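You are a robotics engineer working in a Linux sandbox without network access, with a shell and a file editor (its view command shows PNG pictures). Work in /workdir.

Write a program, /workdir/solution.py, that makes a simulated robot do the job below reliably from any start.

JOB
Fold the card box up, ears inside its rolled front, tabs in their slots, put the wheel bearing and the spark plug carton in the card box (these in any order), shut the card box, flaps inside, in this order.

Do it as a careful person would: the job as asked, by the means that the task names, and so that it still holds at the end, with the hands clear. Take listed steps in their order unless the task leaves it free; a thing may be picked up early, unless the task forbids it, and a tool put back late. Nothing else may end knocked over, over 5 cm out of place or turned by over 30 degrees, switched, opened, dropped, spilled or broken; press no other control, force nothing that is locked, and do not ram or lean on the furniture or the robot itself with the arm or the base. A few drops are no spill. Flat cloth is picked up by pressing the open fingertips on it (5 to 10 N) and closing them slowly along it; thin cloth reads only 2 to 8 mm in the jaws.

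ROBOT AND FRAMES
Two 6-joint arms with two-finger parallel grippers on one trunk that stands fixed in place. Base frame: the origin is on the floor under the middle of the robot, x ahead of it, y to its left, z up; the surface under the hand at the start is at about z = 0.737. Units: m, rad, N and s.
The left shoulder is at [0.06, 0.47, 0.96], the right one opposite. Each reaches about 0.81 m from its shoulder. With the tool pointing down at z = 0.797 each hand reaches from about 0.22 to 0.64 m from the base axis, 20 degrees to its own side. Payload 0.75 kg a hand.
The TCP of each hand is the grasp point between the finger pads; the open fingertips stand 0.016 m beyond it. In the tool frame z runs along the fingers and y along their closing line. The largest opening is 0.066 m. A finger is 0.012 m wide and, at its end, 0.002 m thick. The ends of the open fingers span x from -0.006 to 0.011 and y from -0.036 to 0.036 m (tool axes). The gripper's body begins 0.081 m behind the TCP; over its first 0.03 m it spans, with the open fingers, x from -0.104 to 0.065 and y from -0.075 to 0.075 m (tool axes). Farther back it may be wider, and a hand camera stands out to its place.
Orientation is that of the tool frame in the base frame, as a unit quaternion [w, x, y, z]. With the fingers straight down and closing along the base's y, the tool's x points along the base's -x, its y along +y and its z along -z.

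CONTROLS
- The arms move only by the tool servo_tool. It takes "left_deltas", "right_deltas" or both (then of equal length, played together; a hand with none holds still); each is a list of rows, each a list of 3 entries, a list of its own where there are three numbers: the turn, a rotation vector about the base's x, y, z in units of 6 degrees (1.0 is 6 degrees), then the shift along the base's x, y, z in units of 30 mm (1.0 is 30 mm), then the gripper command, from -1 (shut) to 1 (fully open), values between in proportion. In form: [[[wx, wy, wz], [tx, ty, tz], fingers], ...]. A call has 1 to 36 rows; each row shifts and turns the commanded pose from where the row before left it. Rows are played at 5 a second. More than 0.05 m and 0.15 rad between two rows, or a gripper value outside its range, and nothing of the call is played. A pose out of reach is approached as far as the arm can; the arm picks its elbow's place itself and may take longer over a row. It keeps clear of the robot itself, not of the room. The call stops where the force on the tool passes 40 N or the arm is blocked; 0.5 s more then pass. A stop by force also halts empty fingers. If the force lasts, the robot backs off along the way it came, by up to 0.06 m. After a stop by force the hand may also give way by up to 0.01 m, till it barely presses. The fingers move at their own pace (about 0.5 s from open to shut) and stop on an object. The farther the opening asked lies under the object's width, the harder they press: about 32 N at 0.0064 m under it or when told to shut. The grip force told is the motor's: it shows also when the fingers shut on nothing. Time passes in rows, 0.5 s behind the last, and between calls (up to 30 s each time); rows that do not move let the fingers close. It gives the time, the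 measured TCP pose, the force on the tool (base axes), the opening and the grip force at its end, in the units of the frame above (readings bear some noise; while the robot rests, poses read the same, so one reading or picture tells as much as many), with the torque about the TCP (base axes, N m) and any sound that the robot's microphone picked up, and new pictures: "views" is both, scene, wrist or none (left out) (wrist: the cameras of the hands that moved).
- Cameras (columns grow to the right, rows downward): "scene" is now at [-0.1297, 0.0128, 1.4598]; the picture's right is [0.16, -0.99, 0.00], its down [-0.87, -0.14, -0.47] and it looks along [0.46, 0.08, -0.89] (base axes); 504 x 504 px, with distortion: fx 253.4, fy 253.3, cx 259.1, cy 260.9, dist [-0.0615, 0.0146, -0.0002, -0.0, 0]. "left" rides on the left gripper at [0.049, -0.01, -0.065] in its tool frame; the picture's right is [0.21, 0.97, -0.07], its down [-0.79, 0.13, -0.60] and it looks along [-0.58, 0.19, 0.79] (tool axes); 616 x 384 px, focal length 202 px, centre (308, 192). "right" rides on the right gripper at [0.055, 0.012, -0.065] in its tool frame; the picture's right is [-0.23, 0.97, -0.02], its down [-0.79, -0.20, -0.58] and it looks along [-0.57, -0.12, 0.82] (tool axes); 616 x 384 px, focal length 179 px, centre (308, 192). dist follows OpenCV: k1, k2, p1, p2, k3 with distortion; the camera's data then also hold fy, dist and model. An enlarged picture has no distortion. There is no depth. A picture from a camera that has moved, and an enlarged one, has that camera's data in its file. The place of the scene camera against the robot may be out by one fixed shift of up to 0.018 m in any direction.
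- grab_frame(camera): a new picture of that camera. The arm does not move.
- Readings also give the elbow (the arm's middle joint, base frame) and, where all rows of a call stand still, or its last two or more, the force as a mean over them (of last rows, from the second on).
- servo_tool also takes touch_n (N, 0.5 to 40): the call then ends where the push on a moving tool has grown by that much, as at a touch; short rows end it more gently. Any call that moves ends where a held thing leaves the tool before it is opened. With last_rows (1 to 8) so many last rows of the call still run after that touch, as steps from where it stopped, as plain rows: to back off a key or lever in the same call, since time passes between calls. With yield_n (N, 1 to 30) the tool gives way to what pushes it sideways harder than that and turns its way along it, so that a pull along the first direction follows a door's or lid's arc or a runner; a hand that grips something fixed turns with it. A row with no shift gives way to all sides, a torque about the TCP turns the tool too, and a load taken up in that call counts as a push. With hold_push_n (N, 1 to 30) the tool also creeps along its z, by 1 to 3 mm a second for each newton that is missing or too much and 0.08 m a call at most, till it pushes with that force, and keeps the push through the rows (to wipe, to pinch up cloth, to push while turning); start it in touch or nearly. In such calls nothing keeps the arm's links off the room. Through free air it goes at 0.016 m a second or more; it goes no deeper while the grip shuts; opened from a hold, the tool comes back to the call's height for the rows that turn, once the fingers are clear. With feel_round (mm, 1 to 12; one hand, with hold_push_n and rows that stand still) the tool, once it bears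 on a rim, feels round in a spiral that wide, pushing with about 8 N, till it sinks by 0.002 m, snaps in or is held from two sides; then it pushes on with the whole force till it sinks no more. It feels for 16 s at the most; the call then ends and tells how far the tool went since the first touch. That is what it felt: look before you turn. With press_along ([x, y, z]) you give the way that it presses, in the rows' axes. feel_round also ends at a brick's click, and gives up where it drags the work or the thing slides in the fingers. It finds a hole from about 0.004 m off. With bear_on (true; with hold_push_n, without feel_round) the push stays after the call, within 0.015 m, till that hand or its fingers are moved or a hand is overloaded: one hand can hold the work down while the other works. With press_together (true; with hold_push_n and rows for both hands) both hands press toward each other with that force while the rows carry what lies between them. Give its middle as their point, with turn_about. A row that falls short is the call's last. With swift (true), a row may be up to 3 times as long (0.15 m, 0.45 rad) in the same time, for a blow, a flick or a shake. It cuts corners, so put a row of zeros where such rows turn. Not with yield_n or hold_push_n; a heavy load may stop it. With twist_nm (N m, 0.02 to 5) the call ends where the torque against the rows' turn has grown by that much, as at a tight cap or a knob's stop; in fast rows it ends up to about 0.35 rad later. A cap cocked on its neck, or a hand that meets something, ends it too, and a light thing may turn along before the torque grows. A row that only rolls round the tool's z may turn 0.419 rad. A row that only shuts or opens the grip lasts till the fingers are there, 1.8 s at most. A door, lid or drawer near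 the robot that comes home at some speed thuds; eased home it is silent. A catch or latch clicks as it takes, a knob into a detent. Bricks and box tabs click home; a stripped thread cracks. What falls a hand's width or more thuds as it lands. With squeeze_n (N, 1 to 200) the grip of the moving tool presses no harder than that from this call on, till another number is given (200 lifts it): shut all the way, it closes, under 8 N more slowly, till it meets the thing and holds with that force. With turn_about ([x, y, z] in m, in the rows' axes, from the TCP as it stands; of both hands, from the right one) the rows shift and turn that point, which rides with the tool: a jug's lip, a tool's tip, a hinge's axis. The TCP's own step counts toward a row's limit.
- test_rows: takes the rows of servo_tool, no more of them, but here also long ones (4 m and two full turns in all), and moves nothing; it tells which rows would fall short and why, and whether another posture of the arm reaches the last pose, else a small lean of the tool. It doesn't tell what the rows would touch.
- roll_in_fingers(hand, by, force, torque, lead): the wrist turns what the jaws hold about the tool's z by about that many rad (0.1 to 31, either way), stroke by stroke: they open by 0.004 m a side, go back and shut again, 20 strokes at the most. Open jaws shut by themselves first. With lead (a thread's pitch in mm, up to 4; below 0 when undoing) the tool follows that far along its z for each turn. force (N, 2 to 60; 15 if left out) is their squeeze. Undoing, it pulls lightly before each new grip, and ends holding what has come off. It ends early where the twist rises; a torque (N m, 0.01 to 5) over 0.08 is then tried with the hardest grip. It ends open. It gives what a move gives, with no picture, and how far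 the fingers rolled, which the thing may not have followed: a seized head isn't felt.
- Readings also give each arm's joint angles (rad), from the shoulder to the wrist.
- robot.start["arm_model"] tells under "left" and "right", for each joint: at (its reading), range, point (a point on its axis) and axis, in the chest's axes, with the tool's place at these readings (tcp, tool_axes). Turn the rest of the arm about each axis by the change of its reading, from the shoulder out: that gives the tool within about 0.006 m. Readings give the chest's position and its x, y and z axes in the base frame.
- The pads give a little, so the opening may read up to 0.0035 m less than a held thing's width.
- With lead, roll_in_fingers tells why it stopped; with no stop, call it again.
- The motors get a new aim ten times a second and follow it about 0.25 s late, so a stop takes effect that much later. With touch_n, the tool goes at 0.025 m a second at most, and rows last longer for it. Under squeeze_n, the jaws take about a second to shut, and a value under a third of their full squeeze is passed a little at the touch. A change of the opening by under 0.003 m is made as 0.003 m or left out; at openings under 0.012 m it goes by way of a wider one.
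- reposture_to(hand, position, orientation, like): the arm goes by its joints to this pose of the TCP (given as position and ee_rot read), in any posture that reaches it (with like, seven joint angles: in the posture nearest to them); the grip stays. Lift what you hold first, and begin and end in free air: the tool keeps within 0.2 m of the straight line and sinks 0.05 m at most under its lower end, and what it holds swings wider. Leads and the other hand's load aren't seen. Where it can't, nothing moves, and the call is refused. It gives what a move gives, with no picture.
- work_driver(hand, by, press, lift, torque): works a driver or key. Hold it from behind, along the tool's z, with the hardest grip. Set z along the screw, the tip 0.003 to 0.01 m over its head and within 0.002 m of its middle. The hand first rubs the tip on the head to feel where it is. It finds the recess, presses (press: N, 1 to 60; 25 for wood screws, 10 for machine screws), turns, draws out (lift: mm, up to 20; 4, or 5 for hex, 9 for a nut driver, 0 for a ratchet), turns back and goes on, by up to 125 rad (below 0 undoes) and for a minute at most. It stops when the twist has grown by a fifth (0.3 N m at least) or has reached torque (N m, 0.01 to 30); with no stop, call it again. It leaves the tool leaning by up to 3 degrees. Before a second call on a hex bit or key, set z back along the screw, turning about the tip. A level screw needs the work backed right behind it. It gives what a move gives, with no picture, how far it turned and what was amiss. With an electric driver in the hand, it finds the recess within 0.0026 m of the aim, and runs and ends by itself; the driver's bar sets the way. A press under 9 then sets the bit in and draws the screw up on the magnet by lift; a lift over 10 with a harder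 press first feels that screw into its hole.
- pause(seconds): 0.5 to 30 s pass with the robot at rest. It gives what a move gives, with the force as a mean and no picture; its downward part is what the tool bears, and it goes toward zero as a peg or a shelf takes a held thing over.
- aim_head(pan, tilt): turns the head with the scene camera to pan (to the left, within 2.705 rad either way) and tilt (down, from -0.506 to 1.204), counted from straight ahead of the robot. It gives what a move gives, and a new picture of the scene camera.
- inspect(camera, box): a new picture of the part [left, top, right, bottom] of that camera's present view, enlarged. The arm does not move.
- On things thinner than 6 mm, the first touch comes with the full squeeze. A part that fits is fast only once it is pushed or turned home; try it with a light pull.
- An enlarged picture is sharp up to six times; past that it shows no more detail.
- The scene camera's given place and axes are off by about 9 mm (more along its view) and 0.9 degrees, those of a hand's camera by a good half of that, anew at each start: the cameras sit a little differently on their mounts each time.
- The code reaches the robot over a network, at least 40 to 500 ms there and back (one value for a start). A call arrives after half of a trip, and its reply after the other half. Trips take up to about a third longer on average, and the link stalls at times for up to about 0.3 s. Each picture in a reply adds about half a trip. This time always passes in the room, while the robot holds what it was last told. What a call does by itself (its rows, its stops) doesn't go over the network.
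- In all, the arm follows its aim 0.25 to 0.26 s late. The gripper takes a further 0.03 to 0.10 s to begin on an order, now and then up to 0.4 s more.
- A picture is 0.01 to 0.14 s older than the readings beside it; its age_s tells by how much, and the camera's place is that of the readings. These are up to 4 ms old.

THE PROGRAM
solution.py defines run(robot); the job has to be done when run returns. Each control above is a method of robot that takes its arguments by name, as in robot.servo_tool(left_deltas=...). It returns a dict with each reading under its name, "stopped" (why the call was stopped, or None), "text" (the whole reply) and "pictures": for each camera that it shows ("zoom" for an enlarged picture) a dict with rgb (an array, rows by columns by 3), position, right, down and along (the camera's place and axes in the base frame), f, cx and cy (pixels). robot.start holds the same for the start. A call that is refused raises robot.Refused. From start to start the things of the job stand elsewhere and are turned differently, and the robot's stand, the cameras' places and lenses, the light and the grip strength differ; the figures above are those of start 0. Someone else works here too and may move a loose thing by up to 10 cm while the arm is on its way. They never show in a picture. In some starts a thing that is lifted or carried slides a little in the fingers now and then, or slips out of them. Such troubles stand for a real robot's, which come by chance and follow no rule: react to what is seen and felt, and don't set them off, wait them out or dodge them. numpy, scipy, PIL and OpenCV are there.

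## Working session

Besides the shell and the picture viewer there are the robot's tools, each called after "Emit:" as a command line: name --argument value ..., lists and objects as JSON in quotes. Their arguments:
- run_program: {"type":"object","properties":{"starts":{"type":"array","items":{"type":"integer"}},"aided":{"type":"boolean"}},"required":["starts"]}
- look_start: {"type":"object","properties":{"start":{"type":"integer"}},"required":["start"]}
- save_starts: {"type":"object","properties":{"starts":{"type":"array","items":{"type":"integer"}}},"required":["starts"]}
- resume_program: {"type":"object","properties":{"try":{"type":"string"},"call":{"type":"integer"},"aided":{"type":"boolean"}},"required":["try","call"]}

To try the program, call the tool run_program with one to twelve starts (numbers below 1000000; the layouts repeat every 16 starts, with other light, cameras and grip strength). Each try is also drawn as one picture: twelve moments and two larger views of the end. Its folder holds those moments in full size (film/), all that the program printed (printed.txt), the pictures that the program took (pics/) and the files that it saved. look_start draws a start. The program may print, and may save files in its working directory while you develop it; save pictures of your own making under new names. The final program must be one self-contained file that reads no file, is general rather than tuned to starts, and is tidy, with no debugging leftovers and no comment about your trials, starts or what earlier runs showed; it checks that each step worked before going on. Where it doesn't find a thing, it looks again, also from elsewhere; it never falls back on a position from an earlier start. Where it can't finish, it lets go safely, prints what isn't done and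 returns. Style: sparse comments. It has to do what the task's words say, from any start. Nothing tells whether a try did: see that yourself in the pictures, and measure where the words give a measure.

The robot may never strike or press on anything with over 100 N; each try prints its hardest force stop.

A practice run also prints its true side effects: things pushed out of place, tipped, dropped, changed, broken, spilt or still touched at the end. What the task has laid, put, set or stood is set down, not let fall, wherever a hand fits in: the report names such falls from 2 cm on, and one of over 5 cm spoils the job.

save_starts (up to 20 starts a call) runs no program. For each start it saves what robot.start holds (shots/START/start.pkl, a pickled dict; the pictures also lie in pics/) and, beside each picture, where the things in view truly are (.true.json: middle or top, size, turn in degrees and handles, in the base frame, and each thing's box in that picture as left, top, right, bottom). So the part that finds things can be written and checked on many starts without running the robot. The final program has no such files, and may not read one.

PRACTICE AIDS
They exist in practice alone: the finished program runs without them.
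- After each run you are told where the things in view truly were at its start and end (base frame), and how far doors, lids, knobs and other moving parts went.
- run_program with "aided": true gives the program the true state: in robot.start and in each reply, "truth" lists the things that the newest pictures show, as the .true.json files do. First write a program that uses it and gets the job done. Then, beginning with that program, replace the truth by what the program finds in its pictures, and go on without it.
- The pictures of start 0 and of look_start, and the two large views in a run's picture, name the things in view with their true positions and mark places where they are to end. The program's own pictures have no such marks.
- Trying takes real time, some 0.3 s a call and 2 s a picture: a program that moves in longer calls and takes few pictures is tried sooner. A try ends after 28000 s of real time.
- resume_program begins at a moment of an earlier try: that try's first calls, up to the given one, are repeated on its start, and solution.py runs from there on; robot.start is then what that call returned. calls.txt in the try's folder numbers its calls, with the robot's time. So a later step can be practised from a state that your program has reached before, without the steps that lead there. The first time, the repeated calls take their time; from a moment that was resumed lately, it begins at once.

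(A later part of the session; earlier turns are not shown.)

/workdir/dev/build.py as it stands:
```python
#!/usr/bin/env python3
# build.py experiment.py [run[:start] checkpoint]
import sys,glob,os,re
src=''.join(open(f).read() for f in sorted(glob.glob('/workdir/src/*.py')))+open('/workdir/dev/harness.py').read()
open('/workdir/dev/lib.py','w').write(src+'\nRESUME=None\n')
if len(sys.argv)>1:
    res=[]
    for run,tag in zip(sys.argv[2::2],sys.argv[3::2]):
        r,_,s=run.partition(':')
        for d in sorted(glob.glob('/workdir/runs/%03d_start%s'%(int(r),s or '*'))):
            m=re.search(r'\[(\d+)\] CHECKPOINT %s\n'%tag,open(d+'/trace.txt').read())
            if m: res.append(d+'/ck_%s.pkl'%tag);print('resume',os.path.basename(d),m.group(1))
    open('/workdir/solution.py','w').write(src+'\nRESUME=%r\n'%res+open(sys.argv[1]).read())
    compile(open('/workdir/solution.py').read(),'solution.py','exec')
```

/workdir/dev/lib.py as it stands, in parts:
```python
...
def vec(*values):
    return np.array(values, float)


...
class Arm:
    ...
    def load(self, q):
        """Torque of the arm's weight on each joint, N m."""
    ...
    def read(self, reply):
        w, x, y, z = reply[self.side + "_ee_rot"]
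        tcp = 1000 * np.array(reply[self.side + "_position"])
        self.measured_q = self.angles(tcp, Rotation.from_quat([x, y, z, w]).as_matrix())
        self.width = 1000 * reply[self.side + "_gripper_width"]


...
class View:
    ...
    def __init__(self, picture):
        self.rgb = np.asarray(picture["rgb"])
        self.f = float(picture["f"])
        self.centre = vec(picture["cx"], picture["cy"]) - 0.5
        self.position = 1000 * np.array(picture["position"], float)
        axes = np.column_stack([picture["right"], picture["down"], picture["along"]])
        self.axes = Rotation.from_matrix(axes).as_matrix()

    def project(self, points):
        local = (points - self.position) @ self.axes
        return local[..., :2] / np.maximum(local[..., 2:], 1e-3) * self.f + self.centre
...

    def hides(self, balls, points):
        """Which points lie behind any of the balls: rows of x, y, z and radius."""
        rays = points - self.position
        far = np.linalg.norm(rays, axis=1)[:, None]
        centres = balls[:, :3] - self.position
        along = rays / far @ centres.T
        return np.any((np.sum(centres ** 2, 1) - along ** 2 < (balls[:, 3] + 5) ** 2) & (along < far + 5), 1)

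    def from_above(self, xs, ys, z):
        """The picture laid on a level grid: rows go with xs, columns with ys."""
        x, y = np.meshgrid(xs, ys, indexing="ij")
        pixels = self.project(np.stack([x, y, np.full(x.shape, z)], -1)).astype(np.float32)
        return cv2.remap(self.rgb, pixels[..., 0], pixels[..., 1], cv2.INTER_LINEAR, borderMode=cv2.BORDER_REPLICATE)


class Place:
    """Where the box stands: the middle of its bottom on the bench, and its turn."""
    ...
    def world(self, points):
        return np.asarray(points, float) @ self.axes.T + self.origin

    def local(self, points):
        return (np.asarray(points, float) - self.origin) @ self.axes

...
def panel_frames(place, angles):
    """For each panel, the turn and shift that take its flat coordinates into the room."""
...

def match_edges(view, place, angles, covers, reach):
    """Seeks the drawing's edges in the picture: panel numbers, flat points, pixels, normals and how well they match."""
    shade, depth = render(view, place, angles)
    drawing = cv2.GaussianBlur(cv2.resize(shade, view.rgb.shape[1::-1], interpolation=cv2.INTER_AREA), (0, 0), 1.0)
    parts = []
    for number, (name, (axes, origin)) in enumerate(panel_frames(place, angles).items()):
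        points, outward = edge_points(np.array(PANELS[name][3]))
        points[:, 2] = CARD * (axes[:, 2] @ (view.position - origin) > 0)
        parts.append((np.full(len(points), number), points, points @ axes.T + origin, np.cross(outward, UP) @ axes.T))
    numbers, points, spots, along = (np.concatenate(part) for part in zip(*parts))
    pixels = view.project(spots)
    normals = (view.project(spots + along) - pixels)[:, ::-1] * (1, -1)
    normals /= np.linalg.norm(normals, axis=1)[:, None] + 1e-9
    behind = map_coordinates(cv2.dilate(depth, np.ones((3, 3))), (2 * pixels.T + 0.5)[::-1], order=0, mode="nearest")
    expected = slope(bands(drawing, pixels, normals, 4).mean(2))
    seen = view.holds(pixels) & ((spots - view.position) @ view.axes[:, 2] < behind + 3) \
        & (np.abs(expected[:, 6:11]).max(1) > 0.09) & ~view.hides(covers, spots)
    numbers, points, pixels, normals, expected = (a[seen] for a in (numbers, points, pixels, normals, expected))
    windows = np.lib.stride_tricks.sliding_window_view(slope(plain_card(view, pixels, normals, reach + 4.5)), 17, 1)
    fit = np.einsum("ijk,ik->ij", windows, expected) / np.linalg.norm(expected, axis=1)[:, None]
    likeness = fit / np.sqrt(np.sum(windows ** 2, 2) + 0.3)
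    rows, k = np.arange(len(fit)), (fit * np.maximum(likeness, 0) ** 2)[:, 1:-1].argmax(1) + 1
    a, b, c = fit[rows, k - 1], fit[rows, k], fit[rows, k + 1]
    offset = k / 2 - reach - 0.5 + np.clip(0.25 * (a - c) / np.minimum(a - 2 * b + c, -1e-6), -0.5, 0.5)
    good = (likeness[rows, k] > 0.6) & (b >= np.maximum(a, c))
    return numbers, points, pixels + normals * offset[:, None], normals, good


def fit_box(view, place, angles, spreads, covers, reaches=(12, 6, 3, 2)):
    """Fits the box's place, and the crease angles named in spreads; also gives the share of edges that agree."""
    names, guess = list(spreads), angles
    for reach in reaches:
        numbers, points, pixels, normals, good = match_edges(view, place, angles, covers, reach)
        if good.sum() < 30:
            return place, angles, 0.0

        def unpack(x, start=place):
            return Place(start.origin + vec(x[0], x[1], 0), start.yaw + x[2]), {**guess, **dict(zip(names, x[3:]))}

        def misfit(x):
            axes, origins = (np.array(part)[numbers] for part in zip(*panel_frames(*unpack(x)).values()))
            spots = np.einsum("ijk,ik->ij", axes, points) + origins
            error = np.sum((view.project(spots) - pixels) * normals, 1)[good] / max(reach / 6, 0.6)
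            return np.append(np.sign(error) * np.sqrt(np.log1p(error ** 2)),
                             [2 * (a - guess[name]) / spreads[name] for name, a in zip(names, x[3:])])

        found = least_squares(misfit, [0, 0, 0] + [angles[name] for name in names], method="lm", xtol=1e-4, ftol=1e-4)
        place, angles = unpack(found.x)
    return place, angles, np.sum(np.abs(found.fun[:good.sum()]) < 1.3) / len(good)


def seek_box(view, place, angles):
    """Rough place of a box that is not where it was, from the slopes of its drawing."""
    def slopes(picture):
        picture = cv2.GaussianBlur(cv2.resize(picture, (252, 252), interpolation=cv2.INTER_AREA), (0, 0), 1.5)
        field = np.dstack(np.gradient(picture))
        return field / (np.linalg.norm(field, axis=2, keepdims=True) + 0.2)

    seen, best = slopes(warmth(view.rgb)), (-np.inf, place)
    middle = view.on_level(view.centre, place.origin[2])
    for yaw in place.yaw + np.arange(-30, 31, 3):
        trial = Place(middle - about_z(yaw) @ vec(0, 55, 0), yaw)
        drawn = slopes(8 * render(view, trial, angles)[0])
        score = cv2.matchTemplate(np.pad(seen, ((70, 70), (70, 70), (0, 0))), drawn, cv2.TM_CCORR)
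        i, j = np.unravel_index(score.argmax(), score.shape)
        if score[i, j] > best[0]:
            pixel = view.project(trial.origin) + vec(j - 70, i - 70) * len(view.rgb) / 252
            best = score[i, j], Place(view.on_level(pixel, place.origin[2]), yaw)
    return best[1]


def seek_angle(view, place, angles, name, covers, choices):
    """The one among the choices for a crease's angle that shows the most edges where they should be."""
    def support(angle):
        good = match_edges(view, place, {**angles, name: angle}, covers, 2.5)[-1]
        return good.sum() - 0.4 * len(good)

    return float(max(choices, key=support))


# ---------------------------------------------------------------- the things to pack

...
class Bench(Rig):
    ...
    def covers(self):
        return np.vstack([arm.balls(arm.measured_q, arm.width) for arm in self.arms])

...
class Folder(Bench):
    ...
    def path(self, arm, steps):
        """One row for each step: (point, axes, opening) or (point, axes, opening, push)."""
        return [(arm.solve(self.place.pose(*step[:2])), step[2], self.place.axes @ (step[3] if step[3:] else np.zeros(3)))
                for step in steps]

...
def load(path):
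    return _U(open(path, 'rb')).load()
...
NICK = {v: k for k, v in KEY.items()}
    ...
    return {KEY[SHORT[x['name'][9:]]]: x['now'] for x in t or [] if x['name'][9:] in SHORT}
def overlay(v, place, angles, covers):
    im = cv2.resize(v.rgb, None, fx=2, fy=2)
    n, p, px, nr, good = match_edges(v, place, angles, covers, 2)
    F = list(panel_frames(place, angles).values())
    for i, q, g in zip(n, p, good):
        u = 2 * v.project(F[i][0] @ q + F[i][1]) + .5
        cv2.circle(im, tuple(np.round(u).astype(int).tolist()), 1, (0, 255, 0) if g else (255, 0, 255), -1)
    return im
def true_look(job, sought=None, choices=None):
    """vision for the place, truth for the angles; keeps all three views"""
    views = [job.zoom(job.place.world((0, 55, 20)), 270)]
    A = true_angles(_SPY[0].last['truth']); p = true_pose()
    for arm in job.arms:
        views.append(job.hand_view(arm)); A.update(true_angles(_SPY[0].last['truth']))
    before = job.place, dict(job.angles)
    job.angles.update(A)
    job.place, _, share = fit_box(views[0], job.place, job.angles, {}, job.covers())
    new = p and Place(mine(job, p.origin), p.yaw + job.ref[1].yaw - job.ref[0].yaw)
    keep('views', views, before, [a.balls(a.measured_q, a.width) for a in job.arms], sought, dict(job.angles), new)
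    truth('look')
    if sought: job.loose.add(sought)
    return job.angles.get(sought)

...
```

Emit:
run_program --starts '[0,1,8,9]' --aided true

```text
start 0: the program ran to its end; ended at 820 s after 388 calls; force stops 0; side effects: parts box front is still touched; parts box inner is still touched; picture: runs/047_start0/film.png
truly, at the start (base frame, m): card box middle [0.423, 0.146, 0.739], turned 38.0 degrees; wheel bearing middle [0.293, -0.05, 0.746], turned -118.0 degrees; card box inside top [0.422, 0.148, 0.74], turned 38.0 degrees; spark plug carton middle [0.527, -0.037, 0.748], turned 27.0 degrees; card box back wall middle [0.365, 0.222, 0.739], turned to -0.0 degrees (shut 90.0, open 0.0); card box left back ear middle [0.282, 0.157, 0.739], turned to 0.0 degrees (shut 90.0, open 0.0); card box lid middle [0.309, 0.294, 0.739], turned to -0.0 degrees (shut 90.0, open 0.0); card box left front ear middle [0.399, 0.005, 0.739], turned to -0.0 degrees (shut 90.0, open 0.0); card box right back ear middle [0.448, 0.286, 0.739], turned to 0.0 degrees (shut 90.0, open 0.0); card box left side middle [0.34, 0.082, 0.739], turned to -0.0 degrees (shut 90.0, open 0.0); card box left lid wing middle [0.232, 0.238, 0.739], turned to 0.0 degrees (shut 90.0, open 0.0); card box right side middle [0.507, 0.211, 0.739], turned to -0.0 degrees (shut 90.0, open 0.0); card box right lid wing middle [0.383, 0.354, 0.739], turned to 0.0 degrees (shut 90.0, open 0.0); card box front wall middle [0.482, 0.071, 0.739], turned to -0.0 degrees (shut 90.0, open 0.0); card box lid flap middle [0.257, 0.362, 0.739], turned to 0.0 degrees (shut 90.0, open 0.0); blue fuse middle [0.489, -0.243, 0.764], turned -94.0 degrees
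truly, at the end (base frame, m): card box middle [0.387, -0.007, 0.74], turned 1.0 degrees; wheel bearing middle [0.287, -0.153, 0.746], turned -118.0 degrees; card box inside top [0.387, -0.005, 0.742], turned 1.0 degrees; spark plug carton middle [0.537, -0.147, 0.748], turned 28.0 degrees; card box inner wall middle [0.389, -0.072, 0.765], turned to 100.0 degrees (shut 90.0, open 0.0); card box front wall middle [0.389, -0.079, 0.764], turned to 89.8 degrees (shut 90.0, open 0.0); card box wall top middle [0.39, -0.075, 0.789], turned to 80.5 degrees (shut 90.0, open 0.0); card box left side middle [0.307, -0.008, 0.766], turned to 91.5 degrees (shut 90.0, open 0.0); card box right side middle [0.47, -0.005, 0.763], turned to 89.4 degrees (shut 90.0, open 0.0); card box left back ear middle [0.333, 0.059, 0.764], turned to 93.4 degrees (shut 90.0, open 0.0); card box lid flap middle [0.382, 0.265, 0.74], turned to 0.1 degrees (shut 90.0, open 0.0); card box right back ear middle [0.442, 0.059, 0.763], turned to 96.3 degrees (shut 90.0, open 0.0); card box back wall middle [0.386, 0.089, 0.74], turned to -0.0 degrees (shut 90.0, open 0.0); card box lid middle [0.384, 0.179, 0.74], turned to -0.0 degrees (shut 90.0, open 0.0); card box right lid wing middle [0.479, 0.184, 0.739], turned to 1.3 degrees (shut 90.0, open 0.0); card box left lid wing middle [0.29, 0.18, 0.748], turned to 20.9 degrees (shut 90.0, open 0.0)
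truly, parts that move: card box back wall turns from 90 (shut) to 0 (open) degrees: -0 at the start, -1.8 to 10.1 on the way, -0 at the end; card box left back ear turns from 90 (shut) to 0 (open) degrees: 0 at the start, -27.9 to 159.2 on the way, 93.4 at the end; card box lid turns from 90 (shut) to 0 (open) degrees: -0 at the start, -0.5 to 3.9 on the way, -0 at the end; card box left front ear turns from 90 (shut) to 0 (open) degrees: -0 at the start, -27.9 to 152.9 on the way, 89.6 at the end; card box right back ear turns from 90 (shut) to 0 (open) degrees: 0 at the start, -33.1 to 162.5 on the way, 96.3 at the end; card box left side turns from 90 (shut) to 0 (open) degrees: -0 at the start, -0 to 146.4 on the way, 91.5 at the end; card box left lid wing turns from 90 (shut) to 0 (open) degrees: 0 at the start, 0 to 43.3 on the way, 20.9 at the end; card box right side turns from 90 (shut) to 0 (open) degrees: -0 at the start, -0 to 147.8 on the way, 89.4 at the end

start 1: the program ran to its end; ended at 458 s after 206 calls; force stops 0; side effects: none; picture: runs/047_start1/film.png
truly, at the start (base frame, m): card box middle [0.49, 0.035, 0.744], turned -5.0 degrees; wheel bearing middle [0.304, -0.149, 0.751], turned -113.0 degrees; card box inside top [0.491, 0.037, 0.746], turned -5.0 degrees; spark plug carton middle [0.566, -0.212, 0.754], turned 6.0 degrees; card box inner wall middle [0.477, -0.114, 0.744], turned to 0.0 degrees (shut 90.0, open 0.0); card box left front ear middle [0.377, -0.052, 0.744], turned to -0.0 degrees (shut 90.0, open 0.0); card box left back ear middle [0.394, 0.14, 0.744], turned to 0.0 degrees (shut 90.0, open 0.0); card box left side middle [0.385, 0.045, 0.744], turned to -0.0 degrees (shut 90.0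, open 0.0); card box wall top middle [0.479, -0.087, 0.744], turned to -0.0 degrees (shut 90.0, open 0.0); card box front wall middle [0.482, -0.06, 0.744], turned to -0.0 degrees (shut 90.0, open 0.0); card box left lid wing middle [0.413, 0.232, 0.744], turned to 0.0 degrees (shut 90.0, open 0.0); card box back wall middle [0.499, 0.131, 0.744], turned to -0.0 degrees (shut 90.0, open 0.0); card box lid middle [0.507, 0.221, 0.744], turned to -0.0 degrees (shut 90.0, open 0.0); card box right front ear middle [0.587, -0.071, 0.744], turned to -0.0 degrees (shut 90.0, open 0.0); blue fuse middle [0.6, -0.368, 0.768], turned -111.0 degrees; red fuse middle [0.585, -0.407, 0.768], turned -111.0 degrees
truly, at the end (base frame, m): card box middle [0.406, 0.062, 0.744], turned -6.0 degrees; wheel bearing middle [0.304, -0.149, 0.751], turned -113.0 degrees; card box inside top [0.406, 0.064, 0.746], turned -6.0 degrees; spark plug carton middle [0.566, -0.212, 0.754], turned 6.0 degrees; card box lid flap middle [0.435, 0.333, 0.744], turned to 0.1 degrees (shut 90.0, open 0.0); card box inner wall middle [0.39, -0.087, 0.745], turned to -0.0 degrees (shut 90.0, open 0.0); card box wall top middle [0.393, -0.06, 0.745], turned to -0.1 degrees (shut 90.0, open 0.0); card box front wall middle [0.396, -0.033, 0.744], turned to 0.4 degrees (shut 90.0, open 0.0); card box right front ear middle [0.488, -0.043, 0.767], turned to -17.4 degrees (shut 90.0, open 0.0); card box lid middle [0.426, 0.248, 0.744], turned to 0.2 degrees (shut 90.0, open 0.0); card box left front ear middle [0.292, -0.023, 0.752], turned to 0.2 degrees (shut 90.0, open 0.0); card box right lid wing middle [0.521, 0.24, 0.745], turned to 1.2 degrees (shut 90.0, open 0.0); card box left lid wing middle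 [0.332, 0.261, 0.745], turned to 1.3 degrees (shut 90.0, open 0.0); polishing arbor middle [0.487, 0.494, 0.784], turned -32.0 degrees; card box right side middle [0.49, 0.053, 0.768], turned to 82.9 degrees (shut 90.0, open 0.0); card box back wall middle [0.416, 0.158, 0.744], turned to -0.2 degrees (shut 90.0, open 0.0)
truly, parts that move: card box inner wall turns from 90 (shut) to 0 (open) degrees: 0 at the start, 0 to 0 on the way, -0 at the end; card box left front ear turns from 90 (shut) to 0 (open) degrees: -0 at the start, -0 to 0.2 on the way, 0.2 at the end; card box left back ear turns from 90 (shut) to 0 (open) degrees: 0 at the start, 0 to 0.3 on the way, 0.3 at the end; card box left side turns from 90 (shut) to 0 (open) degrees: -0 at the start, -0 to 38 on the way, 18.6 at the end; card box wall top turns from 90 (shut) to 0 (open) degrees: -0 at the start, -0.1 to -0 on the way, -0.1 at the end; card box front wall turns from 90 (shut) to 0 (open) degrees: -0 at the start, -0 to 5 on the way, 0.4 at the end; card box left lid wing turns from 90 (shut) to 0 (open) degrees: 0 at the start, 0 to 1.5 on the way, 1.3 at the end; card box back wall turns from 90 (shut) to 0 (open) degrees: -0 at the start, -0.4 to 11.6 on the way, -0.2 at the end

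start 8: the program ran to its end; ended at 694 s after 341 calls; force stops 0; side effects: none; picture: runs/047_start8/film.png
truly, at the start (base frame, m): card box middle [0.319, 0.039, 0.746], turned 19.0 degrees; wheel bearing middle [0.279, -0.16, 0.754], turned -93.0 degrees; card box inside top [0.318, 0.04, 0.748], turned 19.0 degrees; spark plug carton middle [0.557, -0.161, 0.757], turned -172.0 degrees; green fuse middle [0.456, -0.381, 0.771], turned -55.0 degrees; orange fuse middle [0.502, -0.349, 0.771], turned -55.0 degrees; blue fuse middle [0.41, -0.413, 0.771], turned -55.0 degrees; yellow fuse middle [0.549, -0.317, 0.771], turned -55.0 degrees; yellow fuse middle [0.48, -0.416, 0.771], turned -55.0 degrees; fuse rack middle [0.491, -0.383, 0.755], turned -55.0 degrees; card box inner wall middle [0.368, -0.103, 0.746], turned to 0.0 degrees (shut 90.0, open 0.0); brown fuse middle [0.527, -0.384, 0.771], turned -55.0 degrees; red fuse middle [0.434, -0.448, 0.771], turned -55.0 degrees; card box wall top middle [0.359, -0.078, 0.746], turned to -0.0 degrees (shut 90.0, open 0.0); green fuse middle [0.573, -0.352, 0.771], turned -55.0 degrees; card box front wall middle [0.35, -0.052, 0.746], turned to -0.0 degrees (shut 90.0, open 0.0)
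truly, at the end (base frame, m): card box middle [0.386, 0.051, 0.746], turned -5.0 degrees; wheel bearing middle [0.279, -0.16, 0.754], turned -93.0 degrees; card box inside top [0.386, 0.053, 0.748], turned -5.0 degrees; spark plug carton middle [0.557, -0.161, 0.757], turned -172.0 degrees; card box inner wall middle [0.373, -0.097, 0.758], turned to 12.7 degrees (shut 90.0, open 0.0); card box lid flap middle [0.409, 0.322, 0.746], turned to 0.5 degrees (shut 90.0, open 0.0); card box wall top middle [0.376, -0.071, 0.75], turned to 1.3 degrees (shut 90.0, open 0.0); card box right front ear middle [0.433, -0.022, 0.772], turned to 89.3 degrees (shut 90.0, open 0.0); card box front wall middle [0.378, -0.044, 0.748], turned to 4.6 degrees (shut 90.0, open 0.0); card box left front ear middle [0.327, -0.012, 0.771], turned to 91.4 degrees (shut 90.0, open 0.0); card box lid middle [0.402, 0.237, 0.746], turned to 0.0 degrees (shut 90.0, open 0.0); card box right lid wing middle [0.497, 0.232, 0.747], turned to 1.2 degrees (shut 90.0, open 0.0); card box left lid wing middle [0.307, 0.248, 0.747], turned to 1.2 degrees (shut 90.0, open 0.0); card box right side middle [0.468, 0.044, 0.77], turned to 87.5 degrees (shut 90.0, open 0.0); card box left side middle [0.304, 0.058, 0.77], turned to 88.2 degrees (shut 90.0, open 0.0); card box back wall middle [0.394, 0.147, 0.746], turned to -0.0 degrees (shut 90.0, open 0.0)
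truly, parts that move: card box inner wall turns from 90 (shut) to 0 (open) degrees: 0 at the start, 0 to 26.7 on the way, 12.7 at the end; card box wall top turns from 90 (shut) to 0 (open) degrees: -0 at the start, -4.7 to 14.9 on the way, 1.3 at the end; card box front wall turns from 90 (shut) to 0 (open) degrees: -0 at the start, -0.3 to 12.7 on the way, 4.6 at the end; card box lid flap turns from 90 (shut) to 0 (open) degrees: 0 at the start, 0 to 0.5 on the way, 0.5 at the end; card box lid turns from 90 (shut) to 0 (open) degrees: -0 at the start, -0.2 to 5.2 on the way, 0 at the end; card box right lid wing turns from 90 (shut) to 0 (open) degrees: 0 at the start, 0 to 3.8 on the way, 1.2 at the end; card box back wall turns from 90 (shut) to 0 (open) degrees: -0 at the start, -1.1 to 11.7 on the way, -0 at the end; card box right back ear turns from 90 (shut) to 0 (open) degrees: 0 at the start, -27.9 to 0.5 on the way, -13.1 at the end

start 9: the program ran to its end; ended at 499 s after 226 calls; force stops 0; side effects: none; picture: runs/047_start9/film.png
truly, at the start (base frame, m): card box middle [0.392, 0.179, 0.742], turned 17.0 degrees; wheel bearing middle [0.413, -0.1, 0.75], turned -71.0 degrees; card box inside top [0.392, 0.181, 0.744], turned 17.0 degrees; spark plug carton middle [0.503, -0.095, 0.752], turned -73.0 degrees; card box left side middle [0.291, 0.148, 0.742], turned to -0.0 degrees (shut 90.0, open 0.0); card box left back ear middle [0.263, 0.239, 0.742], turned to 0.0 degrees (shut 90.0, open 0.0); card box left front ear middle [0.32, 0.055, 0.742], turned to -0.0 degrees (shut 90.0, open 0.0); card box back wall middle [0.364, 0.271, 0.742], turned to -0.0 degrees (shut 90.0, open 0.0); card box front wall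 middle [0.42, 0.087, 0.742], turned to -0.0 degrees (shut 90.0, open 0.0); card box wall top middle [0.428, 0.061, 0.742], turned to -0.0 degrees (shut 90.0, open 0.0); card box inner wall middle [0.436, 0.035, 0.742], turned to 0.0 degrees (shut 90.0, open 0.0); red fuse middle [0.544, -0.249, 0.767], turned -116.0 degrees; blue fuse middle [0.563, -0.21, 0.767], turned -116.0 degrees; card box right side middle [0.493, 0.21, 0.742], turned to -0.0 degrees (shut 90.0, open 0.0); card box left lid wing middle [0.246, 0.332, 0.742], turned to 0.0 degrees (shut 90.0, open 0.0); card box lid middle [0.338, 0.357, 0.742], turned to -0.0 degrees (shut 90.0, open 0.0)
truly, at the end (base frame, m): card box middle [0.414, 0.068, 0.742], turned -1.0 degrees; wheel bearing middle [0.292, -0.154, 0.75], turned -72.0 degrees; card box inside top [0.414, 0.07, 0.744], turned -1.0 degrees; spark plug carton middle [0.542, -0.145, 0.752], turned -73.0 degrees; card box lid flap middle [0.419, 0.34, 0.742], turned to -0.0 degrees (shut 90.0, open 0.0); card box lid middle [0.417, 0.254, 0.742], turned to 0.1 degrees (shut 90.0, open 0.0); card box right front ear middle [0.501, -0.03, 0.766], turned to -11.6 degrees (shut 90.0, open 0.0); card box wall top middle [0.411, -0.055, 0.743], turned to -0.0 degrees (shut 90.0, open 0.0); card box inner wall middle [0.411, -0.082, 0.743], turned to -0.0 degrees (shut 90.0, open 0.0); card box front wall middle [0.412, -0.028, 0.743], turned to 0.7 degrees (shut 90.0, open 0.0); card box right lid wing middle [0.513, 0.256, 0.743], turned to 1.3 degrees (shut 90.0, open 0.0); card box left lid wing middle [0.322, 0.259, 0.743], turned to 1.3 degrees (shut 90.0, open 0.0); card box right side middle [0.497, 0.067, 0.767], turned to 86.6 degrees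 (shut 90.0, open 0.0); card box left front ear middle [0.306, -0.027, 0.743], turned to 0.9 degrees (shut 90.0, open 0.0); card box right back ear middle [0.504, 0.161, 0.766], turned to -11.6 degrees (shut 90.0, open 0.0); card box back wall middle [0.416, 0.164, 0.742], turned to -0.1 degrees (shut 90.0, open 0.0)
truly, parts that move: card box left side turns from 90 (shut) to 0 (open) degrees: -0 at the start, -0 to 9.8 on the way, 1.3 at the end; card box left back ear turns from 90 (shut) to 0 (open) degrees: 0 at the start, 0 to 0.1 on the way, 0.1 at the end; card box left front ear turns from 90 (shut) to 0 (open) degrees: -0 at the start, -0 to 1 on the way, 0.9 at the end; card box back wall turns from 90 (shut) to 0 (open) degrees: -0 at the start, -0.8 to 10 on the way, -0.1 at the end; card box front wall turns from 90 (shut) to 0 (open) degrees: -0 at the start, -0 to 4.6 on the way, 0.7 at the end; card box wall top turns from 90 (shut) to 0 (open) degrees: -0 at the start, -0 to -0 on the way, -0 at the end; card box inner wall turns from 90 (shut) to 0 (open) degrees: 0 at the start, 0 to 0 on the way, -0 at the end; card box right side turns from 90 (shut) to 0 (open) degrees: -0 at the start, -0 to 145.3 on the way, 86.6 at the end
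```

```bash
cd /workdir && ./t | grep -v -e reached -e CHECKP | cut -c1-170
```

```text
== 047_start0 04_16:10
16 calibrated 149 10 423.8 145.3 737.4 37.50 0.34 1.63
16 calibrated 149 9 423. 144.7 738.7 37.37 0.20 0.22
18 offset -0. -1.3 1.2 -0.63
19 item bearing scene 291. -51.  0.2 -1.1
20 item bearing scene 291. -51.  0.2 -1.1
20 grasp 50 50 8 0 2.00
22 item bearing hand 291. -52.  0.2 -2.1
24 gripped bearing 54.10 54.00
30 item carton scene 526.9 -39.2 1.9 0.3
31 item carton scene 527.4 -39.3 2.5 0.1
31 grasp 27.38 27.38 24 0 10.35
33 item carton hand 524.9 -38.7 -0.1 0.8
35 gripped carton 24.00 23.62
53 look 403 75 739 2 0
66 look 396 74 739 -2 0
88 calibrated 124 27 397. 71.6 737.3 -2.81 0.22 0.34
92 offset  0.8 -1.9 -0.2 -0.58
100 pry 409 71 784 -2 34 nS=9 fS=34 FW=4 BW=10 fW=4
105 pried 395 72 739 -2 0 nS=0 fS=11 FW=0 BW=0 fW=0
119 look 395 73 739 -2 0
128 over 148.9 394 73 739 -2 0 fS=148 fFE=-33 fBE=-33
138 look 393 71 739 -2 0 fS=88 fFE=-16 fBE=-16
145 width 1.90
146 tilted 382 70 781 -3 31 nS=31 fS=90 FW=4 BW=9 LID=4
160 look 397 69 739 -2 0 nS=14 fS=88 FW=0 LID=0
167 look BW=0
174 over 149.2 398 68 739 -3 0 nS=146 nFE=-28 nBE=-28
184 look 397 68 739 -2 0 nS=87 nFE=-13
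191 look 398 66 739 -2 0 nBE=-13
196 ear in 21.1 398 66 739 -3 0 fS=86 fFE=154
207 look 397 68 739 -3 0 fS=88 fFE=87
214 look 399 66 739 -2 0
219 ear in 21.4 398 66 739 -2 0 nFE=153
230 look 397 67 739 -3 0 nFE=90
237 width 1.90
238 tilted 396 27 830 -3 52 nS=91 FW=10 WT=27 IW=15
252 look 394 65 739 -3 0 nS=87 FW=0 WT=12 IW=4
259 look 395 64 739 -3 0
264 over 90.0 FW=76 WT=20 IW=9
271 look FW=38 WT=12 IW=4
274 over nS=89 fFE=90 FW=90 WT=81 IW=14
275 down fS=90 WT=98 IW=58
276 pinch 8.3 WT=73 IW=108
278 seat
282 seat WT=75 IW=106
286 TEXT 'heard: click click'
286 seat 394 63 739 -3 0 WT=81 IW=100
296 look 392 65 739 -3 0
299 width 8.30
305 look 389 -7 739 1 0
310 ear in 18.2 391 -9 739 0 0 nS=92 nBE=159
318 look 390 -9 739 0 0 nBE=94
323 ear in 17.9 390 -10 739 0 0 fBE=162
331 look fBE=96
337 tilted 378 -10 781 0 31 nW=31
346 look 388 -8 741 1 1
351 tilted 372 -9 787 1 36 nW=36
360 look 388 -7 740 1 1
365 tilted 368 -8 791 1 40 nW=40
374 look 388 -7 740 1 1
379 tilted 365 -8 795 1 44 BW=-2 nW=43
388 look 387 -7 740 1 1 BW=0
388 EXC 'main' 1622 'stages' 1579 'lid_flaps' 1401 'bend' 1306 Failed"the 'wing' -1 does not stay bent"
388 end
== 047_start1 04_16:10
16 calibrated 169 10 494.1 37.4 743.2 -4.76 0.18 0.23
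18 offset 4.1 2.4 0.7 0.24
19 item bearing scene  308. -148. -0.9 -0.7
20 item carton scene  572.9 -211.   1.8 -1.7
33 look 403 67 744 -4 0
46 look 387 72 744 -5 0
68 calibrated 144 28 390. 73.4 742.3 -4.94 0.22 0.36
72 offset  3.1 1.6 -0.2 0.52
80 pry 401 69 790 -5 34 nS=9 fS=34 FW=4 BW=10 fW=4
85 pried 386 69 744 -5 0 nS=0 fS=11 FW=0 BW=0 fW=0
99 look 386 70 744 -5 0
108 over 148.8 385 70 744 -5 0 fS=148 fFE=-35 fBE=-35
118 look 384 68 744 -5 0 fS=88 fFE=-17 fBE=-17
125 width 2.80
126 tilted 373 68 786 -6 30 nS=30 fS=90 FW=4 BW=9 LID=4
140 look 388 67 744 -5 0 fS=88 FW=0 BW=0 LID=0
147 width 2.20
148 tilted 374 68 793 -7 37 nS=37 fS=85 FW=5 BW=11 LID=5
162 look 394 66 744 -6 0 FW=0 BW=0 LID=0
169 width 2.20
170 tilted 378 66 794 -7 38 FW=5 BW=12 LID=5
184 look 400 65 744 -6 0 fS=83 FW=0 BW=0 LID=0
191 width 2.20
192 tilted 383 64 794 -7 38 FW=4 BW=12 LID=5
206 look 406 62 744 -6 0 FW=0 BW=0 LID=0
206 EXC 'main' 1622 'stages' 1579 'sides' 1324 'bend' 1306 Failed"the 'side' -1 does not stay bent"
206 end
== 047_start8 04_16:10
16 calibrated 118 10 313.6 36.6 744.  18.75 0.20 0.25
18 offset -5.4 -2.4 -0.5 -0.25
19 item bearing scene  272. -162. -0.7 0.3
20 item carton scene  553. -165.5  2.3 -1. 
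33 look 388 67 746 2 0
46 look 398 76 746 -3 0
68 calibrated 126 28 394.3 72.5 744.8 -3.79 0.26 0.36
72 offset -3.4 -2.9 0.3 -0.38
80 pry 411 73 792 -3 34 nS=8 fS=34 FW=5 BW=10 fW=4
85 pried 397 74 746 -3 0 nS=0 fS=11 FW=0 BW=0 fW=0
99 look 397 73 746 -3 0
107 over 148.6 395 73 746 -3 0 fS=147 fFE=-28 fBE=-28
117 look 394 72 746 -3 0 fS=87 fFE=-13 fBE=-13
124 width 2.10
125 tilted 383 71 788 -3 31 nS=31 fS=90 FW=4 BW=9 LID=4
139 look 396 71 746 -3 0 fS=87 FW=0 BW=0 LID=0
146 width 1.90
147 tilted 381 69 795 -4 37 nS=37 fS=85 FW=5 BW=11 LID=5
161 look 400 71 746 -3 0 FW=0 BW=0 LID=0
168 width 1.90
169 tilted 383 69 797 -4 38 fS=83 FW=5 BW=12 LID=5
183 look 403 67 746 -3 0 nS=19 FW=0 BW=0 LID=0
190 look 403 68 746 -3 0
197 over 148.6 403 67 746 -3 0 nS=148 nFE=-33 nBE=-33
207 look 400 64 746 -3 0 nS=88 nFE=-15
214 look nBE=-15
219 ear in 21.1 400 65 746 -3 0 fS=85 fFE=153
230 look 398 66 746 -3 0 fS=88 fFE=90
242 ear in 19.5 nFE=156
253 look 398 67 746 -3 0 nFE=92
260 width 1.80
261 tilted 397 40 825 -3 44 FW=9 WT=14 IW=20
275 look 397 63 746 -4 0 FW=2 WT=0 IW=8
282 width 1.80
283 tilted 395 24 837 -3 52 nS=90 FW=12 WT=15 IW=25
297 look 394 59 746 -4 0 nS=88 FW=4 WT=0 IW=11
304 width 1.80
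305 tilted 390 19 836 -4 52 nS=90 FW=12 WT=13 IW=26
319 look 390 55 746 -4 0 nS=88 FW=4 WT=0 IW=12
326 width 1.80
327 tilted 386 15 836 -4 52 nS=90 FW=13 WT=13 IW=27
341 look 386 51 746 -5 0 nS=88 FW=5 WT=0 IW=13
341 EXC 'main' 1622 'stages' 1579 'front' 1355 'bend' 1306 Failed'the top does not stay bent'
341 end
== 047_start9 04_16:10
16 calibrated 169 10 388. 177.6 740.  16.32 0.19 0.22
18 offset -4. -1.4 -0.5 -0.68
19 item bearing scene  405. -102. -0.7 -0.3
20 item bearing scene  405. -102. -0.7 -0.3
20 grasp 50 50 8 0 2.00
22 item bearing hand  407. -102.  1.3 -0.3
24 gripped bearing 50.00 52.00
30 item carton scene 497.3 -99.1  1.6 -1.4
31 item carton scene 497.3 -99.1  1.6 -1.4
31 grasp 106.28 106.28 8 0 5.50
33 item carton hand 497. -95.8 1.3 1.9
35 gripped carton 24.00 23.50
53 look 401 81 742 -2 0
66 look 398 76 742 -3 0
88 calibrated 138 28 392.9 73.6 740.1 -3.42 0.29 0.91
92 offset -5.1 -2.2 -0.4 -0.70
100 pry 411 74 788 -2 34 nS=10 fS=34 FW=5 BW=10 fW=4
105 pried 396 74 742 -3 0 nS=0 fS=11 FW=0 BW=0
112 look fW=0
127 over 148.3 394 74 742 -2 0 fS=145 fFE=-26 fBE=-26
137 look 393 73 742 -2 0 fS=86 fFE=-12 fBE=-12
144 width 2.40
145 TEXT 'stopped in row 13 left hand: the held thing left the tool; the commanded pose is now the measured one'
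146 tilted 394 71 742 -3 0
160 look 393 72 742 -2 0
167 width 2.00
168 tilted 391 72 794 -1 26 nS=7 fS=97
182 look 400 71 742 -2 0 fS=87
189 width 2.00
190 tilted 398 71 793 -1 26 fS=97
204 look 407 71 742 -2 0 fS=87
211 width 2.00
212 tilted 405 70 793 0 26 fS=97
226 look 414 68 742 -1 0 fS=87
226 EXC 'main' 1622 'stages' 1579 'sides' 1324 'bend' 1306 Failed"the 'side' -1 does not stay bent"
226 end
```

```bash
cd /workdir && V=1 ./t 47 9 138 170; python3 - <<'E'
import pickle,numpy as np
L=pickle.load(open('/workdir/runs/047_start9/log.pkl','rb'))
for n,name,kw,r in L:
    if 143<=n<=147: print(n,name,list(kw),np.round(r['right_position'],4),np.round(r['right_wrist_force']),r['left_gripper_width'],r['stopped'])
E
```

```text
== 047_start9 04_16:11
141 AT hold r -95.8 -19.8 6.5 err -0.8 0.2 2.5 w 0.0
144 width 2.40
145 TEXT 'stopped in row 13 left hand: the held thing left the tool; the commanded pose is now the measured one'
146 tilted 394 71 742 -3 0
160 look 393 72 742 -2 0
164 AT hold r -93.2 -14.8 17.  err  1.8 5.2 13.  w 0.0
167 width 2.00
168 tilted 391 72 794 -1 26 nS=7 fS=97
143 servo_tool ['left_deltas'] [0.293  0.051  0.7579] [ 4.  7. 21.] 0.0296 None
144 servo_tool ['left_deltas'] [0.2934 0.0507 0.7578] [ 4.  5. 22.] 0.0024 None
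145 servo_tool ['left_deltas'] [0.2937 0.0505 0.7583] [-2. -4.  3.] 0.0 stopped in row 13 (left hand): the held thing left the tool; the commanded pose is now the measured one
146 servo_tool ['left_deltas'] [0.2937 0.0506 0.7584] [ 1. -1.  3.] 0.0 None
147 servo_tool ['left_deltas'] [0.2937 0.0506 0.7584] [ 0. -1.  2.] 0.0 None
```

```bash
cd /workdir && python3 - <<'E'
p='/workdir/src/20_see.py';s=open(p).read()
s=s.replace('''        self.axes = Rotation.from_matrix(axes).as_matrix()

    def project''','''        self.axes = Rotation.from_matrix(axes).as_matrix()
        self.covers = np.zeros((0, 4))

    def project''')
a=s.index('    def hides(');b=s.index('    def from_above(')
s=s[:a]+'''    def hides(self, points):
        """Which points lie behind any of the balls that cover the arms."""
        rays = points - self.position
        far = np.linalg.norm(rays, axis=1)[:, None]
        centres, radii = self.covers[:, :3] - self.position, self.covers[:, 3] + 5
        along = rays / far @ centres.T
        return np.any((np.sum(centres ** 2, 1) - along ** 2 < radii ** 2) & (along < far + 5) & (along > radii), 1)

'''+s[b:]
open(p,'w').write(s)

p='/workdir/src/24_model.py';s=open(p).read()
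s=s.replace('def match_edges(view, place, angles, covers, reach):','def match_edges(view, place, angles, reach):').replace('~view.hides(covers, spots)','~view.hides(spots)')
a=s.index('def fit_box(');b=s.index('def seek_box(')
s=s[:a]+'''def fit_box(views, place, angles, spreads, reaches=(12, 6, 3, 2)):
    """Fits the box's place, and the crease angles named in spreads; also gives the share of edges that agree."""
    names, guess = list(spreads), angles
    for reach in reaches:
        matches = [match_edges(view, place, angles, reach) for view in views]
        agree = np.concatenate([match[-1] for match in matches])
        if agree.sum() < 30:
            return place, angles, 0.0

        def unpack(x, start=place):
            return Place(start.origin + vec(x[0], x[1], 0), start.yaw + x[2]), {**guess, **dict(zip(names, x[3:]))}

        def misfit(x):
            axes, origins = (np.array(part) for part in zip(*panel_frames(*unpack(x)).values()))
            error = np.concatenate([
                np.sum((view.project(np.einsum("ijk,ik->ij", axes[numbers], points) + origins[numbers]) - pixels) * normals, 1)
                for view, (numbers, points, pixels, normals, _) in zip(views, matches)])[agree] / max(reach / 6, 0.6)
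            return np.append(np.sign(error) * np.sqrt(np.log1p(error ** 2)),
                             [2 * (a - guess[name]) / spreads[name] for name, a in zip(names, x[3:])])

        found = least_squares(misfit, [0, 0, 0] + [angles[name] for name in names], method="lm", xtol=1e-4, ftol=1e-4)
        place, angles = unpack(found.x)
    return place, angles, np.sum(np.abs(found.fun[:agree.sum()]) < 1.3) / len(agree)


'''+s[b:]
a=s.index('def seek_angle(');b=s.index('# ---------------------------------------------------------------- the things to pack')
s=s[:a]+'''def support(views, place, angles):
    """Counts the edges that show where they should against those that do not."""
    return sum(np.sum(match_edges(view, place, angles, 2.5)[-1] - 0.5) for view in views)


'''+s[b:]
open(p,'w').write(s)
p='/workdir/dev/harness.py';s=open(p).read()
s=s.replace("def overlay(v, place, angles, covers):","def overlay(v, place, angles):").replace("match_edges(v, place, angles, covers, 2)","match_edges(v, place, angles, 2)")
s=s[:s.index('def true_look(')]
open(p,'w').write(s)
E
python3 dev/build.py; cat > dev/c3.py <<'E'
import sys,glob,time;sys.path.insert(0,'/workdir/dev')
from lib import *
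from multiprocessing import Pool
def one(f):
    (views,before,balls,sought,A,P),t=load(f)
    if not sought: return
    for v in views: v.covers=np.vstack(balls)
    o=f[9:-10]+' %s=%.0f '%(NICK[sought],A[sought])
    for V in (views[:1],views):
        t0=time.time()
        sp={k:3. for k in A if abs(A[k])>2}
        p,a,s=fit_box(V[:1],before[0],before[1],sp)
        C=np.arange(-8,112,4);S=np.array([support(V,p,{**a,sought:c}) for c in C]);c=C[S.argmax()]
        p,a,s=fit_box(V,p,{**a,sought:c},{**sp,sought:10.},(6,3,2))
        o+='| %.0f margin %.0f share %.2f %s %.1fs '%(a[sought],S.max()-S[abs(C-c)>14].max(),s,P and np.append(P.local(p.origin)[:2],p.yaw-P.yaw),time.time()-t0)
    return o
with Pool(4) as p:
    for o in p.map(one,sys.argv[1:]):
        if o: print(o)
E
nproc; OMP_NUM_THREADS=1 python3 dev/c3.py runs/046_start14/k*views.pkl runs/047_start{0,8}/k*views.pkl
```

```text
2
start14/k170 fS=11 | 10 margin 27 share 0.96 [0.4 0.4 0.1] 3.9s | 10 margin 92 share 0.86 [0.4 0.4 0.1] 8.9s 
start14/k194 fS=85 | 86 margin 36 share 0.95 [0.  0.5 0. ] 5.1s | 86 margin 115 share 0.86 [0.1 0.5 0.1] 11.4s 
start14/k216 nS=1 | 13 margin 64 share 0.94 [0.4 0.4 0.1] 2.9s | 14 margin 83 share 0.80 [-0.   0.2  0.1] 4.7s 
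start14/k240 nS=91 | 89 margin 3 share 0.76 [0.7 0.1 0.1] 4.2s | 89 margin 18 share 0.71 [0.5 0.  0.1] 11.4s 
start14/k263 fFE=90 | 92 margin 8 share 0.82 [0.9 0.2 0.3] 4.0s | 88 margin 10 share 0.67 [0.4 0.  0.2] 6.6s 
start0/k112 fS=11 | 10 margin 25 share 0.97 [ 0.7 -0.1  0.3] 3.9s | 10 margin 78 share 0.82 [0.8 0.  0.4] 9.3s 
start0/k138 fS=88 | 87 margin 48 share 0.96 [-0.2 -0.2  0.2] 1.7s | 88 margin 109 share 0.84 [0.  0.  0.3] 4.0s 
start0/k160 nS=14 | 13 margin 58 share 0.94 [ 0.1 -0.2  0.4] 3.8s | 12 margin 132 share 0.82 [ 0.2 -0.1  0.5] 11.3s 
start0/k184 nS=87 | 84 margin 50 share 0.86 [ 1.3 -0.2  0.3] 5.4s | 84 margin 63 share 0.77 [1.  0.1 0.3] 11.1s 
start0/k207 fFE=87 | 92 margin 14 share 0.88 [ 1.7 -0.2  0.2] 1.7s | 92 margin 22 share 0.76 [ 0.9 -0.1 -0. ] 5.2s 
start0/k230 nFE=90 | 89 margin 21 share 0.84 [ 0.9 -0.1  0.1] 5.0s | 89 margin 30 share 0.71 [0.7 0.1 0. ] 12.1s 
start0/k252 WT=12 | 8 margin 18 share 0.80 [ 1.5 -0.3  0.6] 3.9s | 11 margin 68 share 0.69 [ 0.5 -0.6  0.4] 8.8s 
start0/k271 FW=38 | 33 margin 58 share 0.77 [ 1.8 -0.1  0.4] 1.7s | 35 margin 98 share 0.56 [ 1.6 -0.3  0.3] 8.6s 
start0/k318 nBE=94 | 95 margin 16 share 0.82 [ 2.1 -0.6  0.5] 5.2s | 94 margin 16 share 0.71 [ 1.9 -0.6  0.3] 10.2s 
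start0/k331 fBE=96 | 96 margin 20 share 0.74 [ 1.9 -0.5  0.6] 3.4s | 96 margin 30 share 0.66 [ 2.1 -0.7  0.5] 8.8s 
start0/k346 nW=1 | 17 margin 24 share 0.75 [3.5 0.4 0.7] 3.6s | 20 margin 12 share 0.60 [3.7 0.  1.1] 9.3s 
start0/k360 nW=1 | 19 margin 22 share 0.77 [3.  0.3 0.7] 1.6s | 20 margin 28 share 0.63 [2.8 0.  0.7] 7.5s 
start0/k374 nW=1 | 21 margin 25 share 0.80 [2.8 0.1 0.8] 3.3s | 22 margin 36 share 0.66 [ 2.8 -0.4  0.8] 5.9s 
start0/k388 nW=1 | 23 margin 24 share 0.79 [2.8 0.1 0.5] 4.0s | 24 margin 30 share 0.64 [ 2.9 -0.4  0.7] 10.8s 
start8/k092 fS=11 | 9 margin 25 share 0.96 [ 0.3  0.1 -0.1] 3.4s | 9 margin 112 share 0.84 [0.5 0.1 0. ] 10.2s 
start8/k117 fS=87 | 89 margin 39 share 0.90 [ 0.1  0.1 -0.1] 3.4s | 88 margin 100 share 0.83 [ 0.1  0.1 -0.1] 5.2s 
start8/k139 nS=1 | 14 margin 67 share 0.89 [ 0.1 -0.   0.1] 3.9s | 14 margin 137 share 0.79 [-0.1 -0.1  0. ] 9.5s 
start8/k161 nS=1 | 17 margin 56 share 0.89 [0.1 0.3 0.1] 1.7s | 17 margin 128 share 0.81 [0.4 0.3 0.2] 8.9s 
start8/k183 nS=19 | 18 margin 55 share 0.94 [-0.2 -0.2  0. ] 3.8s | 19 margin 126 share 0.83 [-0.2 -0.4  0. ] 5.8s 
start8/k207 nS=88 | 86 margin 55 share 0.73 [-0. -0. -0.] 4.5s | 86 margin 58 share 0.72 [0.1 0.  0. ] 8.2s 
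start8/k230 fFE=90 | 93 margin 6 share 0.68 [ 0.3  0.  -0. ] 3.7s | 93 margin 22 share 0.66 [ 0.2  0.  -0.1] 9.5s 
start8/k253 nFE=92 | 91 margin 14 share 0.67 [-0.  -0.  -0.1] 3.9s | 91 margin 24 share 0.64 [-0.2 -0.3 -0.1] 4.8s 
start8/k275 WT=1 | 13 margin 20 share 0.69 [1.1 0.2 0.2] 3.9s | 11 margin 55 share 0.61 [-0.2  0.  -0. ] 9.9s 
start8/k297 WT=1 | 14 margin 20 share 0.72 [ 1.3 -0.4  0.3] 3.9s | 12 margin 64 share 0.59 [ 0.  -0.4  0. ] 4.9s 
start8/k319 WT=1 | 14 margin 22 share 0.70 [ 1.1 -0.   0.2] 1.8s | 12 margin 72 share 0.63 [ 0.1 -0.3 -0.1] 4.2s 
start8/k341 WT=1 | 14 margin 23 share 0.69 [1.  0.3 0.2] 2.8s | 12 margin 73 share 0.61 [-0.2  0.1  0. ] 8.5s 
```

```bash
cd /workdir && cat > dev/c4.py <<'E'
import sys,glob,time;sys.path.insert(0,'/workdir/dev')
from lib import *
def wire(v,P,A,k=3):
    im=cv2.resize(v.rgb,None,fx=k,fy=k,interpolation=cv2.INTER_CUBIC)
    n,p,px,nr,good=match_edges(v,P,A,2);F=list(panel_frames(P,A).values());U=[]
    for i,q,g in zip(n,p,good):
        u=k*(v.project(F[i][0]@q+F[i][1])+.5)-.5;U.append(u)
        cv2.circle(im,tuple(np.round(u).astype(int).tolist()),1,(0,255,0) if g else (255,0,255),-1)
    return im
if __name__=='__main__':
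    (views,before,balls,sought,A,P),t=load(sys.argv[1])
    for v in views: v.covers=np.vstack(balls)
    print({NICK[k]:a for k,a in A.items()},P and (P.origin,P.yaw),before[0].origin)
    c=(3*views[0].project(P.world((0,-10,20)))).astype(int)
    a=wire(views[0],P,A)[c[1]-350:c[1]+350,c[0]-450:c[0]+450]
    b=wire(views[2],P,A,2)[:700,250:1050]
    cv2.imwrite('/workdir/v/a.png',np.hstack([a,b])[...,::-1])
E
python3 dev/c4.py runs/047_start0/k230_views.pkl
```

```text
{'FW': 0.1, 'WT': -0.0, 'IW': -0.0, 'BW': 0.0, 'LID': 0.0, 'FL': 0.0, 'fS': 87.9, 'fFE': 87.3, 'fBE': -16.0, 'fW': 1.4, 'nS': 86.6, 'nFE': 90.5, 'nBE': -12.9, 'nW': 1.4} (array([398. ,  65.4, 737.3]), -3.083862885687897) [399.6  63.7 737.3]
```

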